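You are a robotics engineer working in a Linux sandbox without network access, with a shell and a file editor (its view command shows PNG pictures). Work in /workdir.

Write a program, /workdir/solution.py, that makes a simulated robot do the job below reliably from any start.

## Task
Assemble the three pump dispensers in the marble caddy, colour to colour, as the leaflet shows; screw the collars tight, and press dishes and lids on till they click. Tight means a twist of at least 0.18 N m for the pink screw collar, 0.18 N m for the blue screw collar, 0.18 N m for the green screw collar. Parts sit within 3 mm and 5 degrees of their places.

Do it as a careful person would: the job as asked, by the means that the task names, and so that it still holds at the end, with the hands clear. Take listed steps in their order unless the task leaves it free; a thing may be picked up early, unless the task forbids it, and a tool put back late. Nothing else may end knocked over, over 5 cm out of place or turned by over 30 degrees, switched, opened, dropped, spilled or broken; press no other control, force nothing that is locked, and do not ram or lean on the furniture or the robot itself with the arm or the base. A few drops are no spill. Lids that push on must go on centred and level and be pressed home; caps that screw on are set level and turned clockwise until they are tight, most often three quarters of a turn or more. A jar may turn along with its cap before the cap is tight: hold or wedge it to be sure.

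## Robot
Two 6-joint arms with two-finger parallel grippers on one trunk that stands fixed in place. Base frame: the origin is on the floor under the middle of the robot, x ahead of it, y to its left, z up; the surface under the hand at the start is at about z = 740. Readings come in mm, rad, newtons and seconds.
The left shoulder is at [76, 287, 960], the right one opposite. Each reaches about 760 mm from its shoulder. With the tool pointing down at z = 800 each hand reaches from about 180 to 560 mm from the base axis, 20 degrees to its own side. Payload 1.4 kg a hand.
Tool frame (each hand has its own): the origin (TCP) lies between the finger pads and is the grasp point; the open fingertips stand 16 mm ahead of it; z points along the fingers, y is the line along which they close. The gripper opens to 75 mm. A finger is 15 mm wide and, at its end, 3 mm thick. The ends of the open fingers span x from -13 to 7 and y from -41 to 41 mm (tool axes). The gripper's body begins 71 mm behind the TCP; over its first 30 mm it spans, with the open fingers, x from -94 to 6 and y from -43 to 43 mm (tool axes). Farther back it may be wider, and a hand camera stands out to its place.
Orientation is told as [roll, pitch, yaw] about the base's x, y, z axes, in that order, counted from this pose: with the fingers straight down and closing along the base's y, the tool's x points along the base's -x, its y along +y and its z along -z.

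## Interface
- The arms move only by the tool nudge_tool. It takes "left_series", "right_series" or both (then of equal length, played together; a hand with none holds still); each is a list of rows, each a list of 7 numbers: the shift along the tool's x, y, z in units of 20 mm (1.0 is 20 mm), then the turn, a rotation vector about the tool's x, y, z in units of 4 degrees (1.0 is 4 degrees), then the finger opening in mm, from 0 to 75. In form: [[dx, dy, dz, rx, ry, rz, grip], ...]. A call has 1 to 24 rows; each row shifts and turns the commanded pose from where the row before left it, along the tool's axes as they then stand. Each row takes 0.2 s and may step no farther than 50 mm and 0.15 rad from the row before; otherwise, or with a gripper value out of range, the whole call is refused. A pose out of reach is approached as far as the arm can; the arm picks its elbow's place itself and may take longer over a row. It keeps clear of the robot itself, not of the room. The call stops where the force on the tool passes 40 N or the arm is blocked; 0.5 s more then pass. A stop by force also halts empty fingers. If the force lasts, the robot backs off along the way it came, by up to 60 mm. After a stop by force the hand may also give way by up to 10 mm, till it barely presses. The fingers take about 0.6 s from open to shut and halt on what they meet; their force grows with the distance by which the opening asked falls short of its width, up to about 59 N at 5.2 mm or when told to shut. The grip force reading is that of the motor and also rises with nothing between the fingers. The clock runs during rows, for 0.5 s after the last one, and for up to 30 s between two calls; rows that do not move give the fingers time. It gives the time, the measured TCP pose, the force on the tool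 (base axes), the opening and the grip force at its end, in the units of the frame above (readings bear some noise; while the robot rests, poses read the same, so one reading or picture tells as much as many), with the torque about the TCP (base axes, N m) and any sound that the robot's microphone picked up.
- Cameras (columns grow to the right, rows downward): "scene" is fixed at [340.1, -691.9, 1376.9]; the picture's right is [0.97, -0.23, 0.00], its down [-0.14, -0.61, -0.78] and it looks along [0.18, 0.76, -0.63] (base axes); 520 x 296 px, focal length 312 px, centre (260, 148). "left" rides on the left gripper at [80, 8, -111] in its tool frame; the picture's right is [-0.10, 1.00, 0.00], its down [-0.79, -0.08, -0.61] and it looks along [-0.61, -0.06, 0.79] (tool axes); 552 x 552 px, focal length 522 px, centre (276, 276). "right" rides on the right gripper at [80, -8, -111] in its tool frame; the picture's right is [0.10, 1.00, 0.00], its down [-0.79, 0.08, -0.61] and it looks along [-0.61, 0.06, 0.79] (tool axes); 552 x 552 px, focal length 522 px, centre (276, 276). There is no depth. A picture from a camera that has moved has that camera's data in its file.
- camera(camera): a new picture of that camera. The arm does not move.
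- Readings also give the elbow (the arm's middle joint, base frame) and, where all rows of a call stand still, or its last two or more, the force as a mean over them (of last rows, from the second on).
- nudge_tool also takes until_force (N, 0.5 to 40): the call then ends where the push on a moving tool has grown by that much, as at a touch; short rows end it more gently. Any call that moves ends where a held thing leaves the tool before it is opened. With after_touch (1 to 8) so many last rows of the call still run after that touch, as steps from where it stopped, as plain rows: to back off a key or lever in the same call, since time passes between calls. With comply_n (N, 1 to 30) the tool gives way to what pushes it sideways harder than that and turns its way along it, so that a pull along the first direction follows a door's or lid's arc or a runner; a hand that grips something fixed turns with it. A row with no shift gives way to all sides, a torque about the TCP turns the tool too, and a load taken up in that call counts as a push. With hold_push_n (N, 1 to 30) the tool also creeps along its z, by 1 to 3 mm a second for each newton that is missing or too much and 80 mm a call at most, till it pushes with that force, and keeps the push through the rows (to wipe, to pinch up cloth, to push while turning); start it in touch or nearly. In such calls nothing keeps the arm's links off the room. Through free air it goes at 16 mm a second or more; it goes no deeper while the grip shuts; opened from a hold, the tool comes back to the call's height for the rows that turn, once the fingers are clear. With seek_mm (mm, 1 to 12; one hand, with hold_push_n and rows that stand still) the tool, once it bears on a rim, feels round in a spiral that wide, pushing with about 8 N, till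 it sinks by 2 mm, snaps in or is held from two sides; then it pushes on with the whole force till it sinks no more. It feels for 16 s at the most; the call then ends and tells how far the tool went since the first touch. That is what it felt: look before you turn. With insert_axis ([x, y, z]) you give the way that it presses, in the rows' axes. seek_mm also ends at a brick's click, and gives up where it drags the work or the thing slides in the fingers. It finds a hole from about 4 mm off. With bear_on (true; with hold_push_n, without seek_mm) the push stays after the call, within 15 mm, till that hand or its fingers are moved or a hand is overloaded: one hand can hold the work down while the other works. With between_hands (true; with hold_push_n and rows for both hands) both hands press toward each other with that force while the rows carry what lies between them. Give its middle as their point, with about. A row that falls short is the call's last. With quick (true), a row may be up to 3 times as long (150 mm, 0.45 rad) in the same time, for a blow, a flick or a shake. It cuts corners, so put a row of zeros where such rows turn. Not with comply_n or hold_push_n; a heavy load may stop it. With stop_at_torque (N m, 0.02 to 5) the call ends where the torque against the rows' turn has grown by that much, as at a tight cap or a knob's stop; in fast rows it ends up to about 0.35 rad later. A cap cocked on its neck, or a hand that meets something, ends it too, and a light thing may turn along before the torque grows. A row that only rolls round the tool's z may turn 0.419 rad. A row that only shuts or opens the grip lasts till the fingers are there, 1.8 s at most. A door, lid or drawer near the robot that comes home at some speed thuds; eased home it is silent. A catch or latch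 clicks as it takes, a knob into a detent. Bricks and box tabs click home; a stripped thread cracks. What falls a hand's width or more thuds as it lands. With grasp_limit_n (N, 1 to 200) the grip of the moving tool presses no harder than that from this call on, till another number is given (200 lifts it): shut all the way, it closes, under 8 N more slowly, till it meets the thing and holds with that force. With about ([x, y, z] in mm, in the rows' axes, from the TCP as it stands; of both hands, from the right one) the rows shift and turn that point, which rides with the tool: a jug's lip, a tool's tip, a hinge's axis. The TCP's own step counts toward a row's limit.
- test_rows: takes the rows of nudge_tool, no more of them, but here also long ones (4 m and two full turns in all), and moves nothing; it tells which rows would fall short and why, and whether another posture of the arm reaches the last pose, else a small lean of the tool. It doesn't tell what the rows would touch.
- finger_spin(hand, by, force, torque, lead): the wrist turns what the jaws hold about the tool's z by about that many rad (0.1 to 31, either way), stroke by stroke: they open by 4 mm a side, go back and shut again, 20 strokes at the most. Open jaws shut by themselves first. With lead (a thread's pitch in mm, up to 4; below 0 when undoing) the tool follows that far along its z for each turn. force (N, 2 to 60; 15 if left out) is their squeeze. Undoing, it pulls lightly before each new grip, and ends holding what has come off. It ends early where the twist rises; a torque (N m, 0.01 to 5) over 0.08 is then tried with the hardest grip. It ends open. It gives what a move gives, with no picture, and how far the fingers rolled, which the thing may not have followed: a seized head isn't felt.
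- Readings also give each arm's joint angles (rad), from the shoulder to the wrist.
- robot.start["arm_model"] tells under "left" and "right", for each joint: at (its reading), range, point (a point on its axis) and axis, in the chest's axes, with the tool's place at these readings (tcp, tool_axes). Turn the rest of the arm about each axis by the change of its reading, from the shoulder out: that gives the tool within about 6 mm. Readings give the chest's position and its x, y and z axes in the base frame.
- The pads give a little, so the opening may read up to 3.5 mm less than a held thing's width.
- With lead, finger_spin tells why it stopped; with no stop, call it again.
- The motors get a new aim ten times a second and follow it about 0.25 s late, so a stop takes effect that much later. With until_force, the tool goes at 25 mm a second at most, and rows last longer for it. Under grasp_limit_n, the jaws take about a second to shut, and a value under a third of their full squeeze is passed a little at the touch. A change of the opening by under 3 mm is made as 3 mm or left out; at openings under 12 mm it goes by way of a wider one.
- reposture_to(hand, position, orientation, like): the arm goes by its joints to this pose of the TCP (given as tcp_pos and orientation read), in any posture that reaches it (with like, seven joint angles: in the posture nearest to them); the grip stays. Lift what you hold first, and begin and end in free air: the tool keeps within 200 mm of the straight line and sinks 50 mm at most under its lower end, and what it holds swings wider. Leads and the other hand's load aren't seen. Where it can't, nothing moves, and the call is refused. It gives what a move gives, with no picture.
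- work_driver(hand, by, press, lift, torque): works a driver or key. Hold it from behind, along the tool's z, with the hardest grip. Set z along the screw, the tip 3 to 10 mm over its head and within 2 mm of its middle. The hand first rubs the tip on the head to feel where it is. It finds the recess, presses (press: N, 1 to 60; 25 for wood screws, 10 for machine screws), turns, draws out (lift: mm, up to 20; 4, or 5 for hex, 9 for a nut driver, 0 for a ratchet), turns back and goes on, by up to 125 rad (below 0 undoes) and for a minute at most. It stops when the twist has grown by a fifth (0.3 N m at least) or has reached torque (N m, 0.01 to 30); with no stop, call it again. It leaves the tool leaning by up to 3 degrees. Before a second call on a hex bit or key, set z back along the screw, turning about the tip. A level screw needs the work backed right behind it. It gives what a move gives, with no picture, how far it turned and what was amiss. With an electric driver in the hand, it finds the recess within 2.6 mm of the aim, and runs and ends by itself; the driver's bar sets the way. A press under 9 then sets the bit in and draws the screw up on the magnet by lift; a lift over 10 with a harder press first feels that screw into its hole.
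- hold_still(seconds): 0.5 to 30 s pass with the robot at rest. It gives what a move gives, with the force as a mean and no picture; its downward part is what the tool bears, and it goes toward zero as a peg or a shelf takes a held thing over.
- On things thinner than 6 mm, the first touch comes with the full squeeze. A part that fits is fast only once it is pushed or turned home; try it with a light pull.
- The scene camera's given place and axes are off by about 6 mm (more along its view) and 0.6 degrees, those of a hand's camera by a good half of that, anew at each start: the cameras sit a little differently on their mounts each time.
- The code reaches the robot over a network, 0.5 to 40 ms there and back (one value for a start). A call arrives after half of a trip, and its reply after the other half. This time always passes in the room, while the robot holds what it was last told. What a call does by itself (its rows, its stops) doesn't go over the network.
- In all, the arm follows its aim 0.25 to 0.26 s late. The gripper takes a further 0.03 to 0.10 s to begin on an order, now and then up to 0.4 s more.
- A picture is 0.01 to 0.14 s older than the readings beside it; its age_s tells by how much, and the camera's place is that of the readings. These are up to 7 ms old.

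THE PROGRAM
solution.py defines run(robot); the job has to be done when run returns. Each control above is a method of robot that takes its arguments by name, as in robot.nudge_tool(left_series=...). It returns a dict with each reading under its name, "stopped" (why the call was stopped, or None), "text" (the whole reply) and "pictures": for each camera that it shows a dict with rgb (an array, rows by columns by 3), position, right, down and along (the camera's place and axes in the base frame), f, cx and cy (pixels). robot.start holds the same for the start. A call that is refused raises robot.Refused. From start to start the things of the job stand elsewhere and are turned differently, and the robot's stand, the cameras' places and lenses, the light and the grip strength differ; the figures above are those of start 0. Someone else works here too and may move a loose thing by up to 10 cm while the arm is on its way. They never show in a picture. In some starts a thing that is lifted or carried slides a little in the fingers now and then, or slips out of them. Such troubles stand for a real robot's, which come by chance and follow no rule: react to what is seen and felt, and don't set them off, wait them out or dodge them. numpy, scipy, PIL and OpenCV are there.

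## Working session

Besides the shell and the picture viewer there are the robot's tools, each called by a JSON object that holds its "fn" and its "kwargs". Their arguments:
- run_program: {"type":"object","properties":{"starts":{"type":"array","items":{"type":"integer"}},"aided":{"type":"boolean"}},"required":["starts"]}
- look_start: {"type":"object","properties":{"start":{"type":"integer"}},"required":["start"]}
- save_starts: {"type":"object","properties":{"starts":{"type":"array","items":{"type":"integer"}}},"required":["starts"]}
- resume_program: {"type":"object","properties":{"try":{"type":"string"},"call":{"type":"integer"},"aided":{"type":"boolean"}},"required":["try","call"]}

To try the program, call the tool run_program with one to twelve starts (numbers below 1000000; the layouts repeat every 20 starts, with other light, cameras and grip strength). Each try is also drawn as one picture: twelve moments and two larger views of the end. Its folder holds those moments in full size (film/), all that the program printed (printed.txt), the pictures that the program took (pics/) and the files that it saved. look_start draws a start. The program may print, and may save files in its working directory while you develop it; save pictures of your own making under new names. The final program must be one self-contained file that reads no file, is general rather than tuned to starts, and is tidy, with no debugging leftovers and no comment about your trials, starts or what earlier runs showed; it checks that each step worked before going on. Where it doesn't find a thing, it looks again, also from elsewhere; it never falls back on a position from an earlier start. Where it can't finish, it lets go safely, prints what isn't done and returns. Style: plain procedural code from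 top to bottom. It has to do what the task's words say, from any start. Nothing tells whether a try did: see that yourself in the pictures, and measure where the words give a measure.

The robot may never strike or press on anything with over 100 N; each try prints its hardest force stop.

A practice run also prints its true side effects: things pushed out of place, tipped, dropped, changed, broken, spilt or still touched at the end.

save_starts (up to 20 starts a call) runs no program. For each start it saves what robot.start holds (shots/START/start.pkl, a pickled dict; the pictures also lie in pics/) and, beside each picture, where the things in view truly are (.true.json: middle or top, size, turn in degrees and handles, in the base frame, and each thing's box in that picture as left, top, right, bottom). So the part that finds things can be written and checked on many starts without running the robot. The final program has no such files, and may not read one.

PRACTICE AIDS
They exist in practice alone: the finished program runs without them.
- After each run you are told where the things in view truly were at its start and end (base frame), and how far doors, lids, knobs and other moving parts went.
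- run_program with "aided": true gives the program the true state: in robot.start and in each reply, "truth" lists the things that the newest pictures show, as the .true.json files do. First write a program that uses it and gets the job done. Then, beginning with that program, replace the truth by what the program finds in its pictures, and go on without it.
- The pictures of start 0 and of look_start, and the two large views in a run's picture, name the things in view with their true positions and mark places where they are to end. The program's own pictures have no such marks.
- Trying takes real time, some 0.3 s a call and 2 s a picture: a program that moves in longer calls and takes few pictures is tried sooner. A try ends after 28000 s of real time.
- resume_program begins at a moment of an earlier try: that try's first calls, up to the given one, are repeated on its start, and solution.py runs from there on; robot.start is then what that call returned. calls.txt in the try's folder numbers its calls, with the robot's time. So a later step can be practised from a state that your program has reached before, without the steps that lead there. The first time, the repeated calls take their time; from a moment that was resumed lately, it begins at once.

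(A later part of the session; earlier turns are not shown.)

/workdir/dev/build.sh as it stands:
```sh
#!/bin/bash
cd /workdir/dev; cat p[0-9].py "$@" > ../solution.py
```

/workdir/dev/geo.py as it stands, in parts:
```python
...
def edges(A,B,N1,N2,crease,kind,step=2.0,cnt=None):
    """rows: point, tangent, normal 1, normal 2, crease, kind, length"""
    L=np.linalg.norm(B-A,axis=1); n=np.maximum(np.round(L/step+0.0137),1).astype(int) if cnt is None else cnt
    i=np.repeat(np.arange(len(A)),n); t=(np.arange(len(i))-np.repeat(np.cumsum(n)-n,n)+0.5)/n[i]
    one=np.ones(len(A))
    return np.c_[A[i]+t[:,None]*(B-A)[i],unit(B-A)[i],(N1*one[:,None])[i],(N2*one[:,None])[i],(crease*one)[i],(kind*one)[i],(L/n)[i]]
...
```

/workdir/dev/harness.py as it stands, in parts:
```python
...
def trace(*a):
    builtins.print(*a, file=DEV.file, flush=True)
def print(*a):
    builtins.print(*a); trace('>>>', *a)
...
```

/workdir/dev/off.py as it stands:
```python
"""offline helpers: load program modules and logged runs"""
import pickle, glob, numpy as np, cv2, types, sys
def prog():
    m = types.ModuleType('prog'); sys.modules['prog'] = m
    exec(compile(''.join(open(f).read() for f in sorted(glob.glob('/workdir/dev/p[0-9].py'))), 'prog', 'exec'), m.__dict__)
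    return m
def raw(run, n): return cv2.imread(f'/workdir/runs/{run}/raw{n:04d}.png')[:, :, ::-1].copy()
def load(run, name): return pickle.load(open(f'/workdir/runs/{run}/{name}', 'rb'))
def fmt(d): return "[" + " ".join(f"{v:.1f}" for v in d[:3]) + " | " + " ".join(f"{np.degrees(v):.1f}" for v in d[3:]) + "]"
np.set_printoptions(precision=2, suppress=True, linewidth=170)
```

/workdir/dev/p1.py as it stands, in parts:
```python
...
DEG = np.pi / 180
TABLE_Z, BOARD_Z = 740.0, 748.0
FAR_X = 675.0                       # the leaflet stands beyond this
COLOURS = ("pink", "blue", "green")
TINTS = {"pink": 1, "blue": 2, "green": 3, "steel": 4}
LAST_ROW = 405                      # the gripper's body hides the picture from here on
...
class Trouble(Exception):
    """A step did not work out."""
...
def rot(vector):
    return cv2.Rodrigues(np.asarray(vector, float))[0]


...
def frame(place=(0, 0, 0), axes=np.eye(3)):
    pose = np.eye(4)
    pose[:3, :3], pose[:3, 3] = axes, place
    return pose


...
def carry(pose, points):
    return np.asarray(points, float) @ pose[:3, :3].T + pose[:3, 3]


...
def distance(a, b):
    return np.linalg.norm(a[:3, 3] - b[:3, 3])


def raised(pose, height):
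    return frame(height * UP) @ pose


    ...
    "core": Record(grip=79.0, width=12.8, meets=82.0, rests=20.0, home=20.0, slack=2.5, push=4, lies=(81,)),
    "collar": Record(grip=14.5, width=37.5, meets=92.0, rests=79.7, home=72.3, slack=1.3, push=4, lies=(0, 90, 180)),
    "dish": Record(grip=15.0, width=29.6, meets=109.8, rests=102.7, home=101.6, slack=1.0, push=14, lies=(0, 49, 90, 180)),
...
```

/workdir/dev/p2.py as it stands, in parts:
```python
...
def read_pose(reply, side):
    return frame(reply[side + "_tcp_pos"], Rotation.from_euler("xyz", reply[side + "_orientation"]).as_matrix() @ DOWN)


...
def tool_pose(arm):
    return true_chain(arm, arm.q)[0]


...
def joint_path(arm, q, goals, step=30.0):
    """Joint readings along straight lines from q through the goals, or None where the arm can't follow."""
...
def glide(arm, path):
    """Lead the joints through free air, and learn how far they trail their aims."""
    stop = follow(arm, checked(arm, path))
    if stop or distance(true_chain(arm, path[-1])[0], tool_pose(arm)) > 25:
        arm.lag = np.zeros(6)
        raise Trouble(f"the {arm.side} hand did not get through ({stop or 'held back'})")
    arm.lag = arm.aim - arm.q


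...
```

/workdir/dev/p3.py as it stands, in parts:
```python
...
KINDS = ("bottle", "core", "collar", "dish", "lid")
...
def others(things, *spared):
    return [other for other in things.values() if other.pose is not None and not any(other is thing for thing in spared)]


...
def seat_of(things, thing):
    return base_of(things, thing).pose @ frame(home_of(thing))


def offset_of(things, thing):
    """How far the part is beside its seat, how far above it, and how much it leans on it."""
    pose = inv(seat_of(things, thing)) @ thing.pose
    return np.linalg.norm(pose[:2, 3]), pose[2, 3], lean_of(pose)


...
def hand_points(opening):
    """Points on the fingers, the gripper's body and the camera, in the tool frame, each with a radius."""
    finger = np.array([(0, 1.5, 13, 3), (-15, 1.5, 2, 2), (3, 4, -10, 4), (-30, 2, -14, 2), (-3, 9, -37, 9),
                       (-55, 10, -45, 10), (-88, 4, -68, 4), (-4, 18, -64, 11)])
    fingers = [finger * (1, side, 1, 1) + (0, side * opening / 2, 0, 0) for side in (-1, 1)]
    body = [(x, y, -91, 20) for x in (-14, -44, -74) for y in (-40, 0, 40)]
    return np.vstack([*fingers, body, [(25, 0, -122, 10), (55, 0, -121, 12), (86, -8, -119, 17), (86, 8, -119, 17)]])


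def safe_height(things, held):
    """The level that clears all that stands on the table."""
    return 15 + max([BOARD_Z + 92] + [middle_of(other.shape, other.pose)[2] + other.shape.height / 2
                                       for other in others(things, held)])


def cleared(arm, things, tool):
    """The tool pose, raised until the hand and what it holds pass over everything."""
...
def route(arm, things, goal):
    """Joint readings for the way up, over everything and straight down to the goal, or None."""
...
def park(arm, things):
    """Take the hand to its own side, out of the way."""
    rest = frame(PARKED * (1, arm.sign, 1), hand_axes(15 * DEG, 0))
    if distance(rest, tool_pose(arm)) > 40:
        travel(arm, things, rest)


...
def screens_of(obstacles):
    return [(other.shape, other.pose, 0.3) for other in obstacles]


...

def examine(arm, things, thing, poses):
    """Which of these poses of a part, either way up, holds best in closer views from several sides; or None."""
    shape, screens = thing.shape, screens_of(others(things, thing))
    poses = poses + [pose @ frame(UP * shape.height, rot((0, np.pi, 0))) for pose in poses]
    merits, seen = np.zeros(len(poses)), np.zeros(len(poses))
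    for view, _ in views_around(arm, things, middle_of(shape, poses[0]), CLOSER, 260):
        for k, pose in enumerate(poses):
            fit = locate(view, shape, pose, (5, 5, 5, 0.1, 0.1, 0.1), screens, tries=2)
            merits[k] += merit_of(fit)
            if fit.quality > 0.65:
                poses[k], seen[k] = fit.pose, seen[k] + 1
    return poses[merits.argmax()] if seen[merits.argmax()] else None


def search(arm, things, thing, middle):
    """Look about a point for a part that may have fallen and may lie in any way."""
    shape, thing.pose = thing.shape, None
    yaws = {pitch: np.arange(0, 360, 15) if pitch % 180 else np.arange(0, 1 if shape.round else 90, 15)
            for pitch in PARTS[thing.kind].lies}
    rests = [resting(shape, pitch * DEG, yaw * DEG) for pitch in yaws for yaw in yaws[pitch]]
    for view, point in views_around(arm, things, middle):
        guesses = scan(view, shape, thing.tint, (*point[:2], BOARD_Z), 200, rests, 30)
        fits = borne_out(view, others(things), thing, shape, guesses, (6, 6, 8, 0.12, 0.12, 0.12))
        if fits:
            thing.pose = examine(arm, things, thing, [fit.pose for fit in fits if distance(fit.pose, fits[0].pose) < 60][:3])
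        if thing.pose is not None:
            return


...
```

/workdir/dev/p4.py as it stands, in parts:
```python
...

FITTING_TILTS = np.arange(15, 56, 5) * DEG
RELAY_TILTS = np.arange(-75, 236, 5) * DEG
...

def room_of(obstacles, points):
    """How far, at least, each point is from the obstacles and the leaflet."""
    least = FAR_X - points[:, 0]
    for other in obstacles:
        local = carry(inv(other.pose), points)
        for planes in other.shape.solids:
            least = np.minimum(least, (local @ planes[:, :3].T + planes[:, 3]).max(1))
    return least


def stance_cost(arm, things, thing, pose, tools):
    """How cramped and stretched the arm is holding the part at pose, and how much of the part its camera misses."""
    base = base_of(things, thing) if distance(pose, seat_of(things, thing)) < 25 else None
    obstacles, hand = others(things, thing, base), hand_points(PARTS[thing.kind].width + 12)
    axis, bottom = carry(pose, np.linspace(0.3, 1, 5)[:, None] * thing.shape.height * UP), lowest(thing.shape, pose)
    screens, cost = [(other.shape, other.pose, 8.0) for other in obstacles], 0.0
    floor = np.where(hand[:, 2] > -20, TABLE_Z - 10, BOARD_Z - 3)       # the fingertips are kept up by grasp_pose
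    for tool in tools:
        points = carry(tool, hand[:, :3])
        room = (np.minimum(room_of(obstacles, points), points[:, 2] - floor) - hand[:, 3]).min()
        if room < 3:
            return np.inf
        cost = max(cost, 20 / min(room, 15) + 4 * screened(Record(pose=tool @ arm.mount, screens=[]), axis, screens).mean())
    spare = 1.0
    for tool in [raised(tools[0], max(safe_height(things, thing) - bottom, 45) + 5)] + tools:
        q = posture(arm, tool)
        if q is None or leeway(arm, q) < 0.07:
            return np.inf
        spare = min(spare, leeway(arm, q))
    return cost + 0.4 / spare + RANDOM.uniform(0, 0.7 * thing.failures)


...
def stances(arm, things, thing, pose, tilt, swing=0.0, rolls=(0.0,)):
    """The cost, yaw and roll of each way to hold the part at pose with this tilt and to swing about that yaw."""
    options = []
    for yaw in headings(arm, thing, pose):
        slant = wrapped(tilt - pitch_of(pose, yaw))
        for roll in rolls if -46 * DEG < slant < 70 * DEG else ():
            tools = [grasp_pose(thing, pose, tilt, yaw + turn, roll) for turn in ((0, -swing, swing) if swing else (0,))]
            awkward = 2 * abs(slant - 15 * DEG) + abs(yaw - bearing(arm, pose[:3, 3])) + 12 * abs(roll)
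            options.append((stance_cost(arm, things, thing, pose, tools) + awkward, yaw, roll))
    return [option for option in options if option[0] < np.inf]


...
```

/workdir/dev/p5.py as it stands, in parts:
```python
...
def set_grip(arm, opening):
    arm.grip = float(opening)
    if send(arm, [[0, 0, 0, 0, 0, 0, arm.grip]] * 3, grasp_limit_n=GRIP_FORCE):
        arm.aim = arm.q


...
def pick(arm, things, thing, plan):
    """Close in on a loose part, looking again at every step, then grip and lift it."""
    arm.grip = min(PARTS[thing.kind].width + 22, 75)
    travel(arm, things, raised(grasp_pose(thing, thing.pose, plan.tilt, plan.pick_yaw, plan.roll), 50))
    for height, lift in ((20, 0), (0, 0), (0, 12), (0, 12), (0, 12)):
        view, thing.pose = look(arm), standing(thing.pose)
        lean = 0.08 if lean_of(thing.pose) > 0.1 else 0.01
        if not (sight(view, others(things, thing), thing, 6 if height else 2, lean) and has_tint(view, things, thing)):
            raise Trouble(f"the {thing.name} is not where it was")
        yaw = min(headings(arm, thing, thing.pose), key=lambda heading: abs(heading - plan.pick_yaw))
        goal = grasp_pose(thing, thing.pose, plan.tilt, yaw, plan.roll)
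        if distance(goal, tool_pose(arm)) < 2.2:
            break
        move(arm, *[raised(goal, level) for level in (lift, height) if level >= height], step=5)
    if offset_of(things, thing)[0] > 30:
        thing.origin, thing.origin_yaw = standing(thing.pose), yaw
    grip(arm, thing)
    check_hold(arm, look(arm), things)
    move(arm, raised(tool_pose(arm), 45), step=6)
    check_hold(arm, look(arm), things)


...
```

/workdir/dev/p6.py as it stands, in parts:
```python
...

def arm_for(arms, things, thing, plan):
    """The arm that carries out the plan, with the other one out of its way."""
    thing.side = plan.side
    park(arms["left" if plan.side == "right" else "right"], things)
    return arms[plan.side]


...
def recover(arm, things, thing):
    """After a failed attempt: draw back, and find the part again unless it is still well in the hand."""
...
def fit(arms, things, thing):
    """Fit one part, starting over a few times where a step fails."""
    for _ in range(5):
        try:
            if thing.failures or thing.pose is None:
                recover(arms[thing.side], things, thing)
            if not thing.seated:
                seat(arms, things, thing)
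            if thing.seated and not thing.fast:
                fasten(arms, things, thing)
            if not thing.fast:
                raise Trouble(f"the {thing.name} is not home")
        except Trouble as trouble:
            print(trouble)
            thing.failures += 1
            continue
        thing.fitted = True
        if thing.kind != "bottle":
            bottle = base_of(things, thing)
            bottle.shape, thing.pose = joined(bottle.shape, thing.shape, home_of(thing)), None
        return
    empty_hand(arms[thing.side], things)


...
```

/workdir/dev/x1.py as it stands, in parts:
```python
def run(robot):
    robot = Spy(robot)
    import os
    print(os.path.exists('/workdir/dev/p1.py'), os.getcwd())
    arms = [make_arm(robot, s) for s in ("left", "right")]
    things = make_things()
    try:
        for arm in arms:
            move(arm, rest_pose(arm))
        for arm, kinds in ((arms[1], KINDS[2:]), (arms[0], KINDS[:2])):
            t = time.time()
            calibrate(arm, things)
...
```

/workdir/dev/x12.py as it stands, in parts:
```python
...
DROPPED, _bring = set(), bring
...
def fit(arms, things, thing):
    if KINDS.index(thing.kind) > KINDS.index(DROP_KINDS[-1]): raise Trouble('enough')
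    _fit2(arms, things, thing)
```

```bash
cd /workdir; cat > /tmp/t6.py <<'E'
from off import *
P=prog()
run=sys.argv[1]; L=load(run,'log.pkl')
for n in map(int,sys.argv[2:]):
    name,kw,r=L[n-1]; side='left' if 'left_series' in kw else 'right'
    F=np.array(r[side+'_wrist_force']); T=np.array(r[side+'_ft_torque'])*1000; R=P.read_pose(r,side)[:3,:3]
    p=np.cross(F,T)/(F@F); u=F/np.linalg.norm(F)
    print(n,side,'F',F,'T',T,'open',r[side+'_opening'],'line in tool',R.T@p,'dir',R.T@u, 'base',p+r[side+'_tcp_pos'])
E
./py /tmp/t6.py 029_start108 494 496 517 538 540 475 477
cat > /tmp/t7.py <<'E'
from off import *
for d in sorted(glob.glob('/workdir/runs/02[46]_start*'))+[f'/workdir/runs/029_start{k}' for k in (101,104,106,107)]:
    run=d.split('/')[-1]
    try: L=load(run,'log.pkl')
    except Exception: continue
    F=[]
    for name,kw,r in L:
        if name!='nudge_tool': continue
        side='left' if 'left_series' in kw else 'right'
        if r[side+'_tcp_pos'][2]>880: F.append(np.linalg.norm(r[side+'_wrist_force']))
    print(run,len(F),np.round(np.percentile(F,[50,90,99,100]),1),end=' | ')
E
./py /tmp/t7.py
```

```text
494 left F [-7.9  4.7 15.7] T [1540. -550. 1060.] open 58.8 line in tool [-72.77 -40.33 -67.23] dir [ 0.47  0.43 -0.77] base [429.44 157.25 790.36]
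496 left F [-14.9   9.4  26.7] T [ 2650. -1010.  1770.] open 58.3 line in tool [-72.37 -42.17 -62.48] dir [ 0.42  0.45 -0.79] base [431.41 153.22 785.86]
517 left F [-18.2  11.7  32.2] T [ 3080. -1200.  2070.] open 58.1 line in tool [-69.69 -41.54 -59.32] dir [ 0.41  0.45 -0.79] base [432.87 150.83 784.27]
538 left F [-11.1   6.7  26.7] T [ 2540. -1040.  1250.] open 58.3 line in tool [-70.39 -41.3  -60.49] dir [ 0.34  0.55 -0.77] base [434.43 149.73 784.69]
540 left F [-14.    9.   33.9] T [ 3200. -1320.  1580.] open 57.8 line in tool [-69.88 -41.84 -59.27] dir [ 0.32  0.55 -0.77] base [433.55 148.67 778.96]
475 right F [-3.8 -1.3  9.3] T [ 960. -100.  270.] open 59.3 line in tool [-64.01 -22.4  -71.37] dir [ 0.64  0.36 -0.68] base [ 367.94 -155.2   781.36]
477 right F [-3.3 -0.4 12. ] T [1270. -110.  380.] open 59.0 line in tool [-76.59 -25.8  -69.81] dir [ 0.61  0.23 -0.76] base [ 370.73 -145.72  772.02]
024_start10 97 [1.2 2.1 3.9 4.3] | 024_start11 98 [1.1 2.2 3.6 3.7] | 024_start13 102 [1.2 2.3 3.5 3.6] | 024_start14 101 [1.2 2.3 3.6 4.2] | 024_start15 95 [1.2 2.2 3.6 3.6] | 024_start16 96 [1.1 2.2 3.9 4.2] | 024_start17 77 [1.2 2.6 4.1 4.8] | 024_start18 125 [1.2 2.5 3.9 4.3] | 024_start6 92 [1.1 1.9 3.4 3.5] | 024_start7 99 [1.2 2.2 3.2 3.7] | 024_start8 128 [1.2 2.3 4.5 5. ] | 026_start17 79 [1.1 2.1 4.8 4.8] | 026_start3 92 [1.2 2.6 3.6 3.6] | 026_start5 76 [1.  2.  3.7 4.3] | 026_start9 109 [1.2 2.  4.5 4.8] | 029_start101 129 [1.3 2.4 4.1 5.5] | 029_start104 104 [1.1 2.  3.  3.9] | 029_start106 106 [1.2 2.3 3.5 3.5] | 029_start107 99 [1.2 2.2 4.3 4.7] | 
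```

```bash
cd /workdir; for s in 102 103 105; do echo == $s; grep -E "FOUND|>>>" runs/029_start$s/trace.txt | sed -E "s/\.0//g; s/ [0-9]+s [0-9]+ calls//" | cut -c1-200 | awk '!seen[substr($0,1,40)]++' | head -32; done
```

```text
== 102
>>> scene drop
>>> dropped pink collar u=0.2
FOUND pink collar ([371, 15, 750], 1, '') truth [([364, 19, 750], -89, 0)]
>>> dropped blue collar u=0.2
FOUND blue collar ([388, -57, 751], 179, '') truth [([381, -53, 750], 83, 180)]
>>> dropped green collar u=0.6
FOUND green collar ([458, -36, 775], 97, '') truth [([438, -149, 767], -81, 34)]
>>> there is no way to take the green collar to its place
FOUND green collar None truth [([438, -149, 767], -81, 34)]
>>> the green collar can't be found
FOUND green collar ([495, -58, 767], 104, '') truth [([438, -149, 767], -81, 34)]
FOUND green collar ([491, -65, 773], 76, '') truth [([438, -149, 767], -81, 34)]
FOUND green collar ([494, -67, 759], 101, '') truth [([438, -149, 767], -81, 34)]
>>> the fingers missed the pink dish
>>> the right hand did not get through (held back)
FOUND pink dish ([387, -170, 755], 2, '') truth [([429, -320, 757], -87, 0)]
>>> dropped pink dish u=0.2
FOUND pink dish ([460, -72, 786], 85, '') truth [([429, -320, 757], -87, 0)]
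>>> the pink dish is not where it was
FOUND pink dish ([504, -62, 762], 90, '') truth [([429, -320, 757], -87, 0)]
>>> there is no way to take the pink dish to its place
>>> dropped blue dish u=0.2
FOUND blue dish ([462, -71, 783], 76, '') truth [([520, -285, 759], 169, 48)]
>>> the blue dish is not where it was
FOUND blue dish ([471, -64, 770], 46, '') truth [([520, -285, 759], 169, 48)]
FOUND pink dish ([513, -61, 762], 92, '') truth [([520, -285, 759], 169, 48)]
FOUND pink dish ([527, -288, 756], 89, '') truth [([520, -285, 759], 169, 48)]
FOUND pink dish ([524, -293, 763], 48, '') truth [([520, -285, 759], 169, 48)]
FOUND pink dish ([525, -291, 762], 48, '') truth [([520, -285, 759], 169, 48)]
FOUND pink dish ([524, -292, 763], 48, '') truth [([520, -285, 759], 169, 48)]
>>> dropped blue lid u=0.4
FOUND blue lid None truth [([678, -404, 759], -75, 90)]
== 103
>>> scene drop
>>> the green bottle is not where it was
FOUND green bottle ([478, 452, 791], 0, '') truth [([460, 451, 789], -111, 0)]
>>> dropped pink collar u=0.4
FOUND pink collar ([347, 58, 750], 179, '') truth [([329, 61, 750], 148, 180)]
>>> the right hand did not get through (held back)
FOUND pink collar ([370, -1, 759], 90, '') truth [([353, 3, 759], -134, 90)]
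FOUND pink collar ([370, -2, 759], 90, '') truth [([353, 2, 759], -135, 90)]
>>> dropped blue collar u=0.2
FOUND blue collar ([404, -198, 757], 0, '') truth [([388, -196, 758], -87, 0)]
>>> dropped green collar u=0
FOUND green collar ([383, -326, 757], 0, '') truth [([367, -325, 758], -84, 0)]
FOUND pink collar None truth [([353, 2, 759], -135, 90)]
>>> the pink collar can't be found
>>> dropped blue dish u=0
FOUND blue dish ([449, -261, 761], 48, '') truth [([449, -325, 757], -87, 0)]
>>> dropped green dish u=0.2
FOUND green dish ([472, -58, 755], 175, '') truth [([449, -325, 757], -87, 0)]
>>> there is no way to take the green dish to its place
FOUND green dish ([371, -4, 761], 88, '') truth [([449, -325, 757], -87, 0)]
FOUND green dish ([482, -66, 763], 93, '') truth [([449, -325, 757], -87, 0)]
FOUND green dish ([506, -68, 764], 87, '') truth [([449, -325, 757], -87, 0)]
FOUND green dish ([499, -65, 761], 95, '') truth [([449, -325, 757], -87, 0)]
>>>  ~~~^^^^^^^^^^^^^^^^^^^^^^^^^^^^^^^^^^^^
    trace('FOUND', thing.name, None if thing.pose is None else (middle_of(thing.shape, thing.pose).round().tolist(), round(lean_of(thing.pose) / DEG), 'seated' * thing.seated), 'truth', cands, f'{time
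>>> cpu 659 calls 791
== 105
>>> scene drop
>>> dropped pink collar u=0.4
FOUND pink collar ([501, -84, 762], 111, '') truth [([482, -89, 759], 70, 112)]
>>> there is no way to take the pink collar to its place
FOUND pink collar ([501, -84, 762], 112, '') truth [([482, -89, 759], 70, 112)]
FOUND pink collar ([501, -83, 762], 112, '') truth [([482, -89, 759], 70, 112)]
FOUND pink collar ([501, -83, 761], 112, '') truth [([482, -89, 759], 70, 112)]
>>> dropped blue collar u=0
FOUND blue collar ([370, -234, 758], 180, '') truth [([351, -239, 758], 165, 180)]
>>> the blue collar is not where it was
FOUND blue collar ([371, -9, 760], 113, '') truth [([353, -15, 759], 10, 113)]
>>> the right hand did not get through (held back)
FOUND blue collar ([370, 1, 760], 90, '') truth [([353, -4, 759], -135, 90)]
>>> dropped green collar u=0
FOUND green collar None truth [([268, -314, 750], -95, 180)]
>>> the green collar can't be found
FOUND green collar ([288, -311, 751], 179, '') truth [([268, -314, 750], -95, 180)]
FOUND pink collar ([501, -84, 761], 112, '') truth [([482, -89, 759], 69, 112)]
FOUND pink collar None truth [([482, -89, 759], 69, 112)]
>>> the pink collar can't be found
FOUND green collar None truth [([266, -315, 750], -82, 180)]
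>>> dropped blue dish u=0.2
FOUND blue dish ([475, -245, 764], 90, '') truth [([447, -325, 757], -91, 0)]
>>> dropped blue lid u=0.6
FOUND blue lid None truth [([857, -293, 759], -137, 180)]
>>> the blue lid can't be found
>>> Not fitted: pink collar, green collar, pink dish, green dish, pink lid, blue lid, green lid
>>> cpu 1630 calls 1050
```

```bash
cd /workdir; ./py - <<'E'
def sub(p,a,b):
    s=open(p).read(); assert s.count(a)==1,(p,a,s.count(a)); open(p,'w').write(s.replace(a,b))
sub('dev/p3.py','(-55, 10, -45, 10), (-88, 4, -68, 4), (-4, 18, -64, 11)])','(-55, 10, -45, 10), (-82, 10, -52, 11), (-4, 18, -64, 11)])')
sub('dev/p4.py','FITTING_TILTS = np.arange(15, 56, 5) * DEG','FITTING_TILTS = np.arange(15, 61, 5) * DEG')
sub('dev/p4.py','TABLE_Z - 10, BOARD_Z - 3)','TABLE_Z - 10, BOARD_Z - 5)')
sub('dev/p4.py','if -46 * DEG < slant < 70 * DEG','if -41 * DEG < slant < 70 * DEG')
sub('dev/p2.py','''    arm.lag = arm.aim - arm.q
''','''    if np.linalg.norm(arm.reply[arm.side + "_wrist_force"]) < 9:
        arm.lag = arm.aim - arm.q
''')
sub('dev/p2.py','''and learn how far they trail their aims."""''','''and learn how far they trail their aims unless the hand touches something."""''')
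sub('dev/p5.py','''    if offset_of(things, thing)[0] > 30:
        thing.origin''','''    if distance(goal, tool_pose(arm)) > 7:
        raise Trouble(f"the fingers can't get at the {thing.name}")
    if offset_of(things, thing)[0] > 30:
        thing.origin''')
sub('dev/p1.py','slack=1.3, push=4, lies=(0, 90, 180))','slack=1.3, push=4, lies=(0, 90, 112, 180))')
# room_of moves up to the finding section
s=open('dev/p4.py').read(); block=s[s.index('def room_of'):s.index('def stance_cost')]
open('dev/p4.py','w').write(s.replace(block,''))
sub('dev/p3.py','def safe_height(',block+'def safe_height(')
sub('dev/p3.py','''    shape, screens = thing.shape, screens_of(others(things, thing))
    poses = poses +''','''    shape, screens = thing.shape, screens_of(others(things, thing))
    poses = poses +''')
sub('dev/p3.py','''            if fit.quality > 0.65:
                poses[k], seen[k] = fit.pose, seen[k] + 1
    return poses[merits.argmax()] if seen[merits.argmax()] else None
''','''            if fit.quality > 0.65:
                poses[k], seen[k] = fit.pose, seen[k] + 1
        views += 1
    best = merits.argmax()
    return poses[best] if seen[best] >= min(views, 2) and possible(things, thing, poses[best]) else None
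''')
sub('dev/p3.py','merits, seen = np.zeros(len(poses)), np.zeros(len(poses))','merits, seen, views = np.zeros(len(poses)), np.zeros(len(poses)), 0')
sub('dev/p3.py','def examine(','''def possible(things, thing, pose):
    """Whether the part can lie at this pose without reaching into something else."""
    return room_of(others(things, thing), carry(pose, thing.shape.edges[:, :3])).min() > -6


def examine(''')
sub('dev/p3.py','''        if fits:
            thing.pose = examine(arm, things, thing, [fit.pose for fit in fits if distance(fit.pose, fits[0].pose) < 60][:3])
''','''        poses = [fit.pose for fit in fits if possible(things, thing, fit.pose)]
        if poses:
            thing.pose = examine(arm, things, thing, [pose for pose in poses if distance(pose, poses[0]) < 60][:3])
''')
sub('dev/p6.py','''def arm_for(arms, things, thing, plan):
    """The arm that carries out the plan, with the other one out of its way."""
    thing.side = plan.side
    park(arms["left" if plan.side == "right" else "right"], things)
    return arms[plan.side]
''','''def arm_for(arms, things, thing, side):
    """The arm on that side, to deal with the part, with the other one out of its way."""
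    thing.side = side
    park(arms["left" if side == "right" else "right"], things)
    return arms[side]
''')
s=open('dev/p6.py').read().replace('arm_for(arms, things, thing, plan)','arm_for(arms, things, thing, plan.side)').replace('recover(arms[thing.side], things, thing)','recover(arm_for(arms, things, thing, thing.side), things, thing)')
open('dev/p6.py','w').write(s)
sub('dev/x12.py',"'seated' * thing.seated","'seated' * bool(thing.seated)")
E
cat dev/t_fall.py | head -50; (./py dev/t_fall.py 1 14 & ./py dev/t_fall.py 2 14; wait)
```

```text
from t_plan import *
rng=np.random.default_rng(int(sys.argv[1]))
def staged(k,kind,colour):
    arms,things=world(k)
    for a in arms.values(): go(a,things,P.frame((300,a.sign*330,985),P.hand_axes(15*D,0)),'rest')
    for kd in P.KINDS:
        for c in P.COLOURS[::-1] if kd in P.KINDS[:2] else P.COLOURS:
            t=things[kd,c]
            if (kd,c)==(kind,colour): return arms,things,t
            t.pose=P.seat_of(things,t); t.fitted=True
            if kd!='bottle':
                b=P.base_of(things,t); b.shape,t.pose=P.joined(b.shape,t.shape,P.home_of(t)),None
for n in range(int(sys.argv[2])):
    kind=P.KINDS[n%5] if len(sys.argv)<4 else sys.argv[3]; c=P.COLOURS[rng.integers(3)]
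    arms,things,t=staged(rng.integers(20),kind,c)
    o=t.pose[:2,3]; s=P.seat_of(things,t)[:2,3]
    while True:
        pitch=rng.choice(P.PARTS[kind].lies); yaw=rng.uniform(-180,180)
        xy=o+(s-o)*rng.uniform()+rng.normal(size=2)*55+(30,0)
        pose=P.frame((*xy,748 if abs(xy[1]-20)>190 else 740))@P.resting(t.shape,pitch*D,yaw*D)
        if P.room_of(P.others(things,t),P.carry(pose,t.shape.edges[:,:3])).min()>1: break
    t.pose=pose; t0=time.time(); out=[]
    try:
        for _ in range(4):
            p=P.best_plan(arms,things,t,t.pose,P.seat_of(things,t))
            if p: out.append(f'FIT r{p.roll/D:.0f} {p.side[0]}{p.tilt/D:.0f},{p.pick_yaw/D:.0f},{p.place_yaw/D:.0f}'); break
            place,p=P.plan_relay(arms,things,t); t.pose=place; t.side=p.side
            out.append(f'relay r{p.roll/D:.0f} {p.side[0]}{p.tilt/D:.0f},{p.pick_yaw/D:.0f},{p.place_yaw/D:.0f}->{place[:2,3].astype(int).tolist()} lean{P.lean_of(place)/D:.0f}')
        else: out.append('LOOP')
    except P.Trouble as e: out.append('NONE')
    room=P.room_of(P.others(things,t),P.middle_of(t.shape,pose)[None])[0]
    print(t.name,xy.astype(int),f'p{pitch} y{yaw:.0f} room{room:.0f}:',' | '.join(out),f'{time.time()-t0:.0f}s',flush=True)
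green bottle [612 468] p0 y113 room62: FIT r0 l35,23,0 0s
pink core [411 235] p81 y-126 room29: FIT r0 l50,-126,-24 2s
pink collar [ 362 -134] p90 y153 room76: FIT r0 r60,153,29 2s
blue dish [ 534 -159] p0 y-34 room19: FIT r0 r25,16,39 1s
blue bottle [566  77] p90 y-128 room42: relay r12 l-75,52,-135->[306, -28] lean90 | FIT r-12 l60,45,-0 7s
green core [446 198] p81 y14 room44: relay r0 l95,14,45->[303, -31] lean81 | FIT r-24 l60,45,-38 9s
pink lid [ 606 -202] p180 y-58 room69: relay r0 r235,10,135->[356, -46] lean90 | FIT r0 r60,-45,14 12s
blue bottle [582  68] p90 y-16 room57: relay r0 l125,-16,45->[306, -28] lean90 | FIT r-12 l60,45,0 7s
green core [350 211] p81 y120 room69: FIT r12 l50,120,-38 2s
green collar [ 392 -219] p90 y-132 room26: relay r24 r-75,48,-45->[377, -7] lean90 | FIT r0 r60,135,32 30s
pink dish [366  -1] p0 y-5 room74: FIT r0 r40,44,44 2s
green collar [ 353 -354] p112 y20 room49: relay r0 r110,20,135->[377, -7] lean90 | FIT r0 r60,135,32 35s
pink dish [ 408 -164] p0 y-73 room76: FIT r0 r40,-39,44 2s
pink lid [ 528 -355] p180 y8 room91: relay r0 r235,-7,135->[356, -46] lean90 | FIT r0 r60,-45,14 13s
blue bottle [540 213] p0 y-159 room67: FIT r0 l25,-69,-90 1s
green core [414 216] p81 y-113 room55: FIT r0 l60,-113,-38 2s
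pink lid [ 557 -140] p90 y-80 room33: NONE 92s
blue bottle [530 180] p90 y-15 room33: relay r0 l125,-15,45->[306, -28] lean90 | FIT r-12 l60,45,0 6s
   leeway rest -0.01
pink core [459 304] p81 y91 room64: FIT r0 l55,91,-24 2s
pink collar [348 -69] p180 y106 room93: relay r0 r195,39,44->[370, 0] lean180 | relay r0 r195,44,44->[370, 0] lean180 | relay r0 r195,44,44->[370, 0] lean180 | relay r0 r195,44,44->[370, 0] lean180 | LOOP 103s
green dish [ 480 -171] p0 y43 room22: FIT r0 r25,2,32 2s
green collar [ 418 -101] p180 y52 room42: relay r0 r200,29,44->[370, 0] lean180 | relay r0 r195,44,44->[370, 0] lean180 | relay r0 r195,44,44->[370, 0] lean180 | relay r0 r195,44,44->[370, 0] lean180 | LOOP 103s
pink dish [414  67] p0 y50 room26: FIT r0 r40,16,44 2s
pink lid [ 459 -185] p0 y97 room29: FIT r0 r35,16,44 2s
pink bottle [549 294] p90 y-121 room125: FIT r0 l55,-121,-90 1s
green core [515 193] p81 y55 room44: FIT r-24 l60,55,-38 2s
pink collar [311 -18] p90 y16 room129: FIT r-12 l60,16,-69 2s
blue dish [ 459 -124] p49 y-154 room37: relay r0 r-10,26,134->[370, 0] lean0 | FIT r0 r30,44,39 8s
```

```bash
cd /workdir; ./py - <<'E'
def sub(p,a,b):
    s=open(p).read(); assert s.count(a)==1,(p,a,s.count(a)); open(p,'w').write(s.replace(a,b))
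sub('dev/p4.py','''    floor = np.where(hand[:, 2] > -20, TABLE_Z - 10, BOARD_Z - 3)       # the fingertips are kept up by grasp_pose
'''.replace('BOARD_Z - 3','BOARD_Z - 5'),'')
sub('dev/p4.py','''        room = (np.minimum(room_of(obstacles, points), points[:, 2] - floor) - hand[:, 3]).min()
        if room < 3:
''','''        floor = np.where((BOARDS_Y[0] < points[:, 1]) & (points[:, 1] < BOARDS_Y[1]), TABLE_Z, BOARD_Z)
        room = (room_of(obstacles, points) - hand[:, 3]).min()
        if room < 3 or (points[:, 2] - hand[:, 3] < floor + 1)[hand[:, 2] < -20].any():     # grasp_pose keeps the tips up
''')
sub('dev/p1.py','''FAR_X = 675.0                       # the leaflet stands beyond this
''','''FAR_X = 675.0                       # the leaflet stands beyond this
BOARDS_Y = (-115.0, 185.0)          # the boards lie beyond these
''')
E
(./py dev/t_fall.py 2 14 | tail -9 & ./py dev/t_fall.py 3 10 collar; wait)
```

```text
green collar [366 -96] p0 y-8 room81: FIT r0 r20,34,32 2s
blue collar [ 408 -102] p180 y-25 room49: relay r0 r145,120,90->[370, 50] lean90 | FIT r0 l50,90,-16 17s
blue collar [ 413 -131] p0 y-73 room33: FIT r0 r30,-35,39 2s
green collar [ 448 -359] p90 y98 room23: FIT r-12 r60,98,33 2s
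blue collar [ 324 -165] p180 y80 room97: relay r0 r145,117,90->[370, 50] lean90 | FIT r0 l50,90,-16 18s
pink collar [ 503 -122] p0 y91 room28: FIT r0 r35,-53,44 2s
green collar [393 -66] p180 y-119 room47: relay r0 r145,125,90->[370, 50] lean90 | FIT r0 l50,90,-23 19s
blue collar [ 412 -286] p180 y-47 room23: relay r0 r145,-73,90->[370, 50] lean90 | FIT r0 l50,90,-16 18s
pink collar [307  -2] p180 y-134 room134: relay r0 r145,-40,90->[370, 50] lean90 | FIT r0 l50,90,-24 21s
blue bottle [582  68] p90 y-16 room57: relay r0 l125,-16,45->[306, -28] lean90 | FIT r-12 l60,45,0 7s
green core [350 211] p81 y120 room69: FIT r12 l50,120,-38 2s
green collar [ 353 -354] p112 y20 room49: relay r0 r110,20,135->[377, -7] lean90 | FIT r0 r60,135,32 38s
pink dish [ 408 -164] p0 y-73 room76: FIT r0 r40,-39,44 2s
pink lid [ 528 -355] p180 y8 room91: relay r0 r230,-7,135->[356, -46] lean90 | FIT r0 r60,-45,14 14s
blue bottle [540 213] p0 y-159 room67: FIT r0 l25,-69,-90 1s
green core [414 216] p81 y-113 room55: FIT r0 l60,-113,-38 2s
pink collar [348 -69] p180 y106 room93: relay r0 r145,129,90->[370, 50] lean90 | FIT r0 l50,90,-24 17s
green dish [ 480 -171] p0 y43 room22: FIT r0 r25,2,32 2s
blue collar [ 421 -132] p180 y-103 room26: relay r0 r145,115,90->[370, 50] lean90 | FIT r0 l50,90,-16 17s
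```

```bash
cd /workdir; ./py - <<'E'
def sub(p,a,b):
    s=open(p).read(); assert s.count(a)==1,(p,a,s.count(a)); open(p,'w').write(s.replace(a,b))
sub('dev/p4.py','''        room = (room_of(obstacles, points) - hand[:, 3]).min()
        if room < 3 or (points[:, 2] - hand[:, 3] < floor + 1)[hand[:, 2] < -20].any():     # grasp_pose keeps the tips up
''','''        floor = np.where(hand[:, 2] > -20, 0, floor - 2)        # the fingertips are kept up by grasp_pose
        room = (np.minimum(room_of(obstacles, points), points[:, 2] - floor) - hand[:, 3]).min()
        if room < 3:
''')
E
(./py dev/t_fall.py 3 6 collar; ./py dev/t_fall.py 4 6 dish) & ./py dev/t_plan.py nom 0 8; wait
cat > dev/x14.py <<'E'


# practice: let go of some parts early in the carry
import os
fit = _fit2
for k in range(999):
    try: os.mkdir(f'/workdir/dev/lock/{k}'); break
    except FileExistsError: pass
_rng = np.random.default_rng(k + 77)
DROP_NAMES = {f'{COLOURS[_rng.integers(3)]} {kind}' for kind in KINDS}
def bring(arm, things):
    thing = arm.held
    if thing.name in DROP_NAMES:
        DROP_NAMES.discard(thing.name)
        here = tool_pose(arm); u = _rng.choice([0, 0, 0.1, 0.3])
        goal = frame(here[:3, 3] + u * (seat_of(things, thing)[:3, 3] - here[:3, 3]) * (1, 1, 0), here[:3, :3])
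        path = route(arm, things, cleared(arm, things, goal))
        if path: glide(arm, path[:int(len(path) * _rng.uniform(0.5, 1.2)) + 1])
        turn = _rng.uniform(-15, 15) * DEG
        path = joint_path(arm, arm.q, [raised(tool_pose(arm), 5) @ frame(axes=rot((0, turn, 0)))])
        if path: glide(arm, path)
        set_grip(arm, arm.opening + 6); set_grip(arm, 75); set_grip(arm, 0)
        trace('DROP', thing.name, u, round(turn / DEG), tool_pose(arm)[:3, 3])
        raise Trouble(f'dropped {thing.name} u={u}')
    return _bring(arm, things)
_print, _last = print, [None]
def print(*a):
    if str(a) != _last[0]: _print(*a)
    _last[0] = str(a)
E
rm -rf dev/lock; mkdir dev/lock; dev/build.sh harness.py x12.py x14.py; du -sh runs; df -h /workdir | tail -1
```

```text
green collar [366 -96] p0 y-8 room81: FIT r0 r20,34,32 2s
blue collar [ 408 -102] p180 y-25 room49: relay r0 r145,120,90->[370, 50] lean90 | FIT r0 l55,90,-16 16s
blue collar [ 413 -131] p0 y-73 room33: FIT r0 r30,-35,39 2s
green collar [ 448 -359] p90 y98 room23: FIT r-12 r60,98,33 2s
0 gbot l25,-18,0(9) bbot l20,-18,0(9) pbot l20,-18,-0(8) gcor l30,13,-38(7) bcor l25,23,-31(6) pcor l20,1,-24(6) pcol r35,98,44(7) screw r35,44~30(3) bcol r25,86,39(7) screw r30,39~30(3) gcol r15,-3,32(6) screw r20,32~30(2) pdis r35,19,44(7) bdis r30,8,39(6) gdis r20,-3,32(5) plid r35,-3,44(6) blid r30,15,39(5) glid r25,6,32(5) 33s
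blue collar [ 324 -165] p180 y80 room97: relay r0 r145,117,90->[370, 50] lean90 | FIT r0 l55,90,-16 16s
pink collar [ 503 -122] p0 y91 room28: FIT r0 r35,-53,44 2s
8 gbot l25,-19,-0(9) bbot l20,-19,0(9) pbot l20,-19,0(8) gcor l30,9,-38(7) bcor l25,20,-31(6) pcor l20,-3,-24(6) pcol r35,-53,44(7) screw r35,44~30(3) bcol r25,-66,39(7) screw r30,39~30(3) gcol r15,-5,33(5) screw r20,33~30(2) pdis r35,18,44(7) bdis r30,7,39(6) gdis r20,-4,33(5) plid r35,-3,44(6) blid r30,15,39(5) glid r25,6,33(5) 31s
green dish [ 386 -303] p180 y171 room118: relay r0 r195,-1,44->[370, 0] lean180 | relay r0 r195,44,44->[370, 0] lean180 | relay r0 r195,44,44->[370, 0] lean180 | relay r0 r195,44,44->[370, 0] lean180 | LOOP 92s
blue dish [417 102] p0 y-25 room23: FIT r0 r30,3,39 1s
   leeway rest -0.0
blue dish [ 433 -234] p180 y154 room72: relay r0 r235,-65,135->[363, -53] lean90 | FIT r0 r60,-45,39 11s
blue dish [ 394 -106] p0 y-132 room63: FIT r0 r30,30,39 2s
blue dish [ 463 -175] p180 y-54 room38: relay r0 r235,-43,135->[363, -53] lean90 | FIT r0 r60,-45,39 14s
green dish [ 566 -102] p90 y-84 room56: relay r12 r-65,96,-45->[376, -6] lean90 | FIT r0 r60,135,33 34s
11G	runs
/dev/vda        252G   13G   69G  16% /
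```

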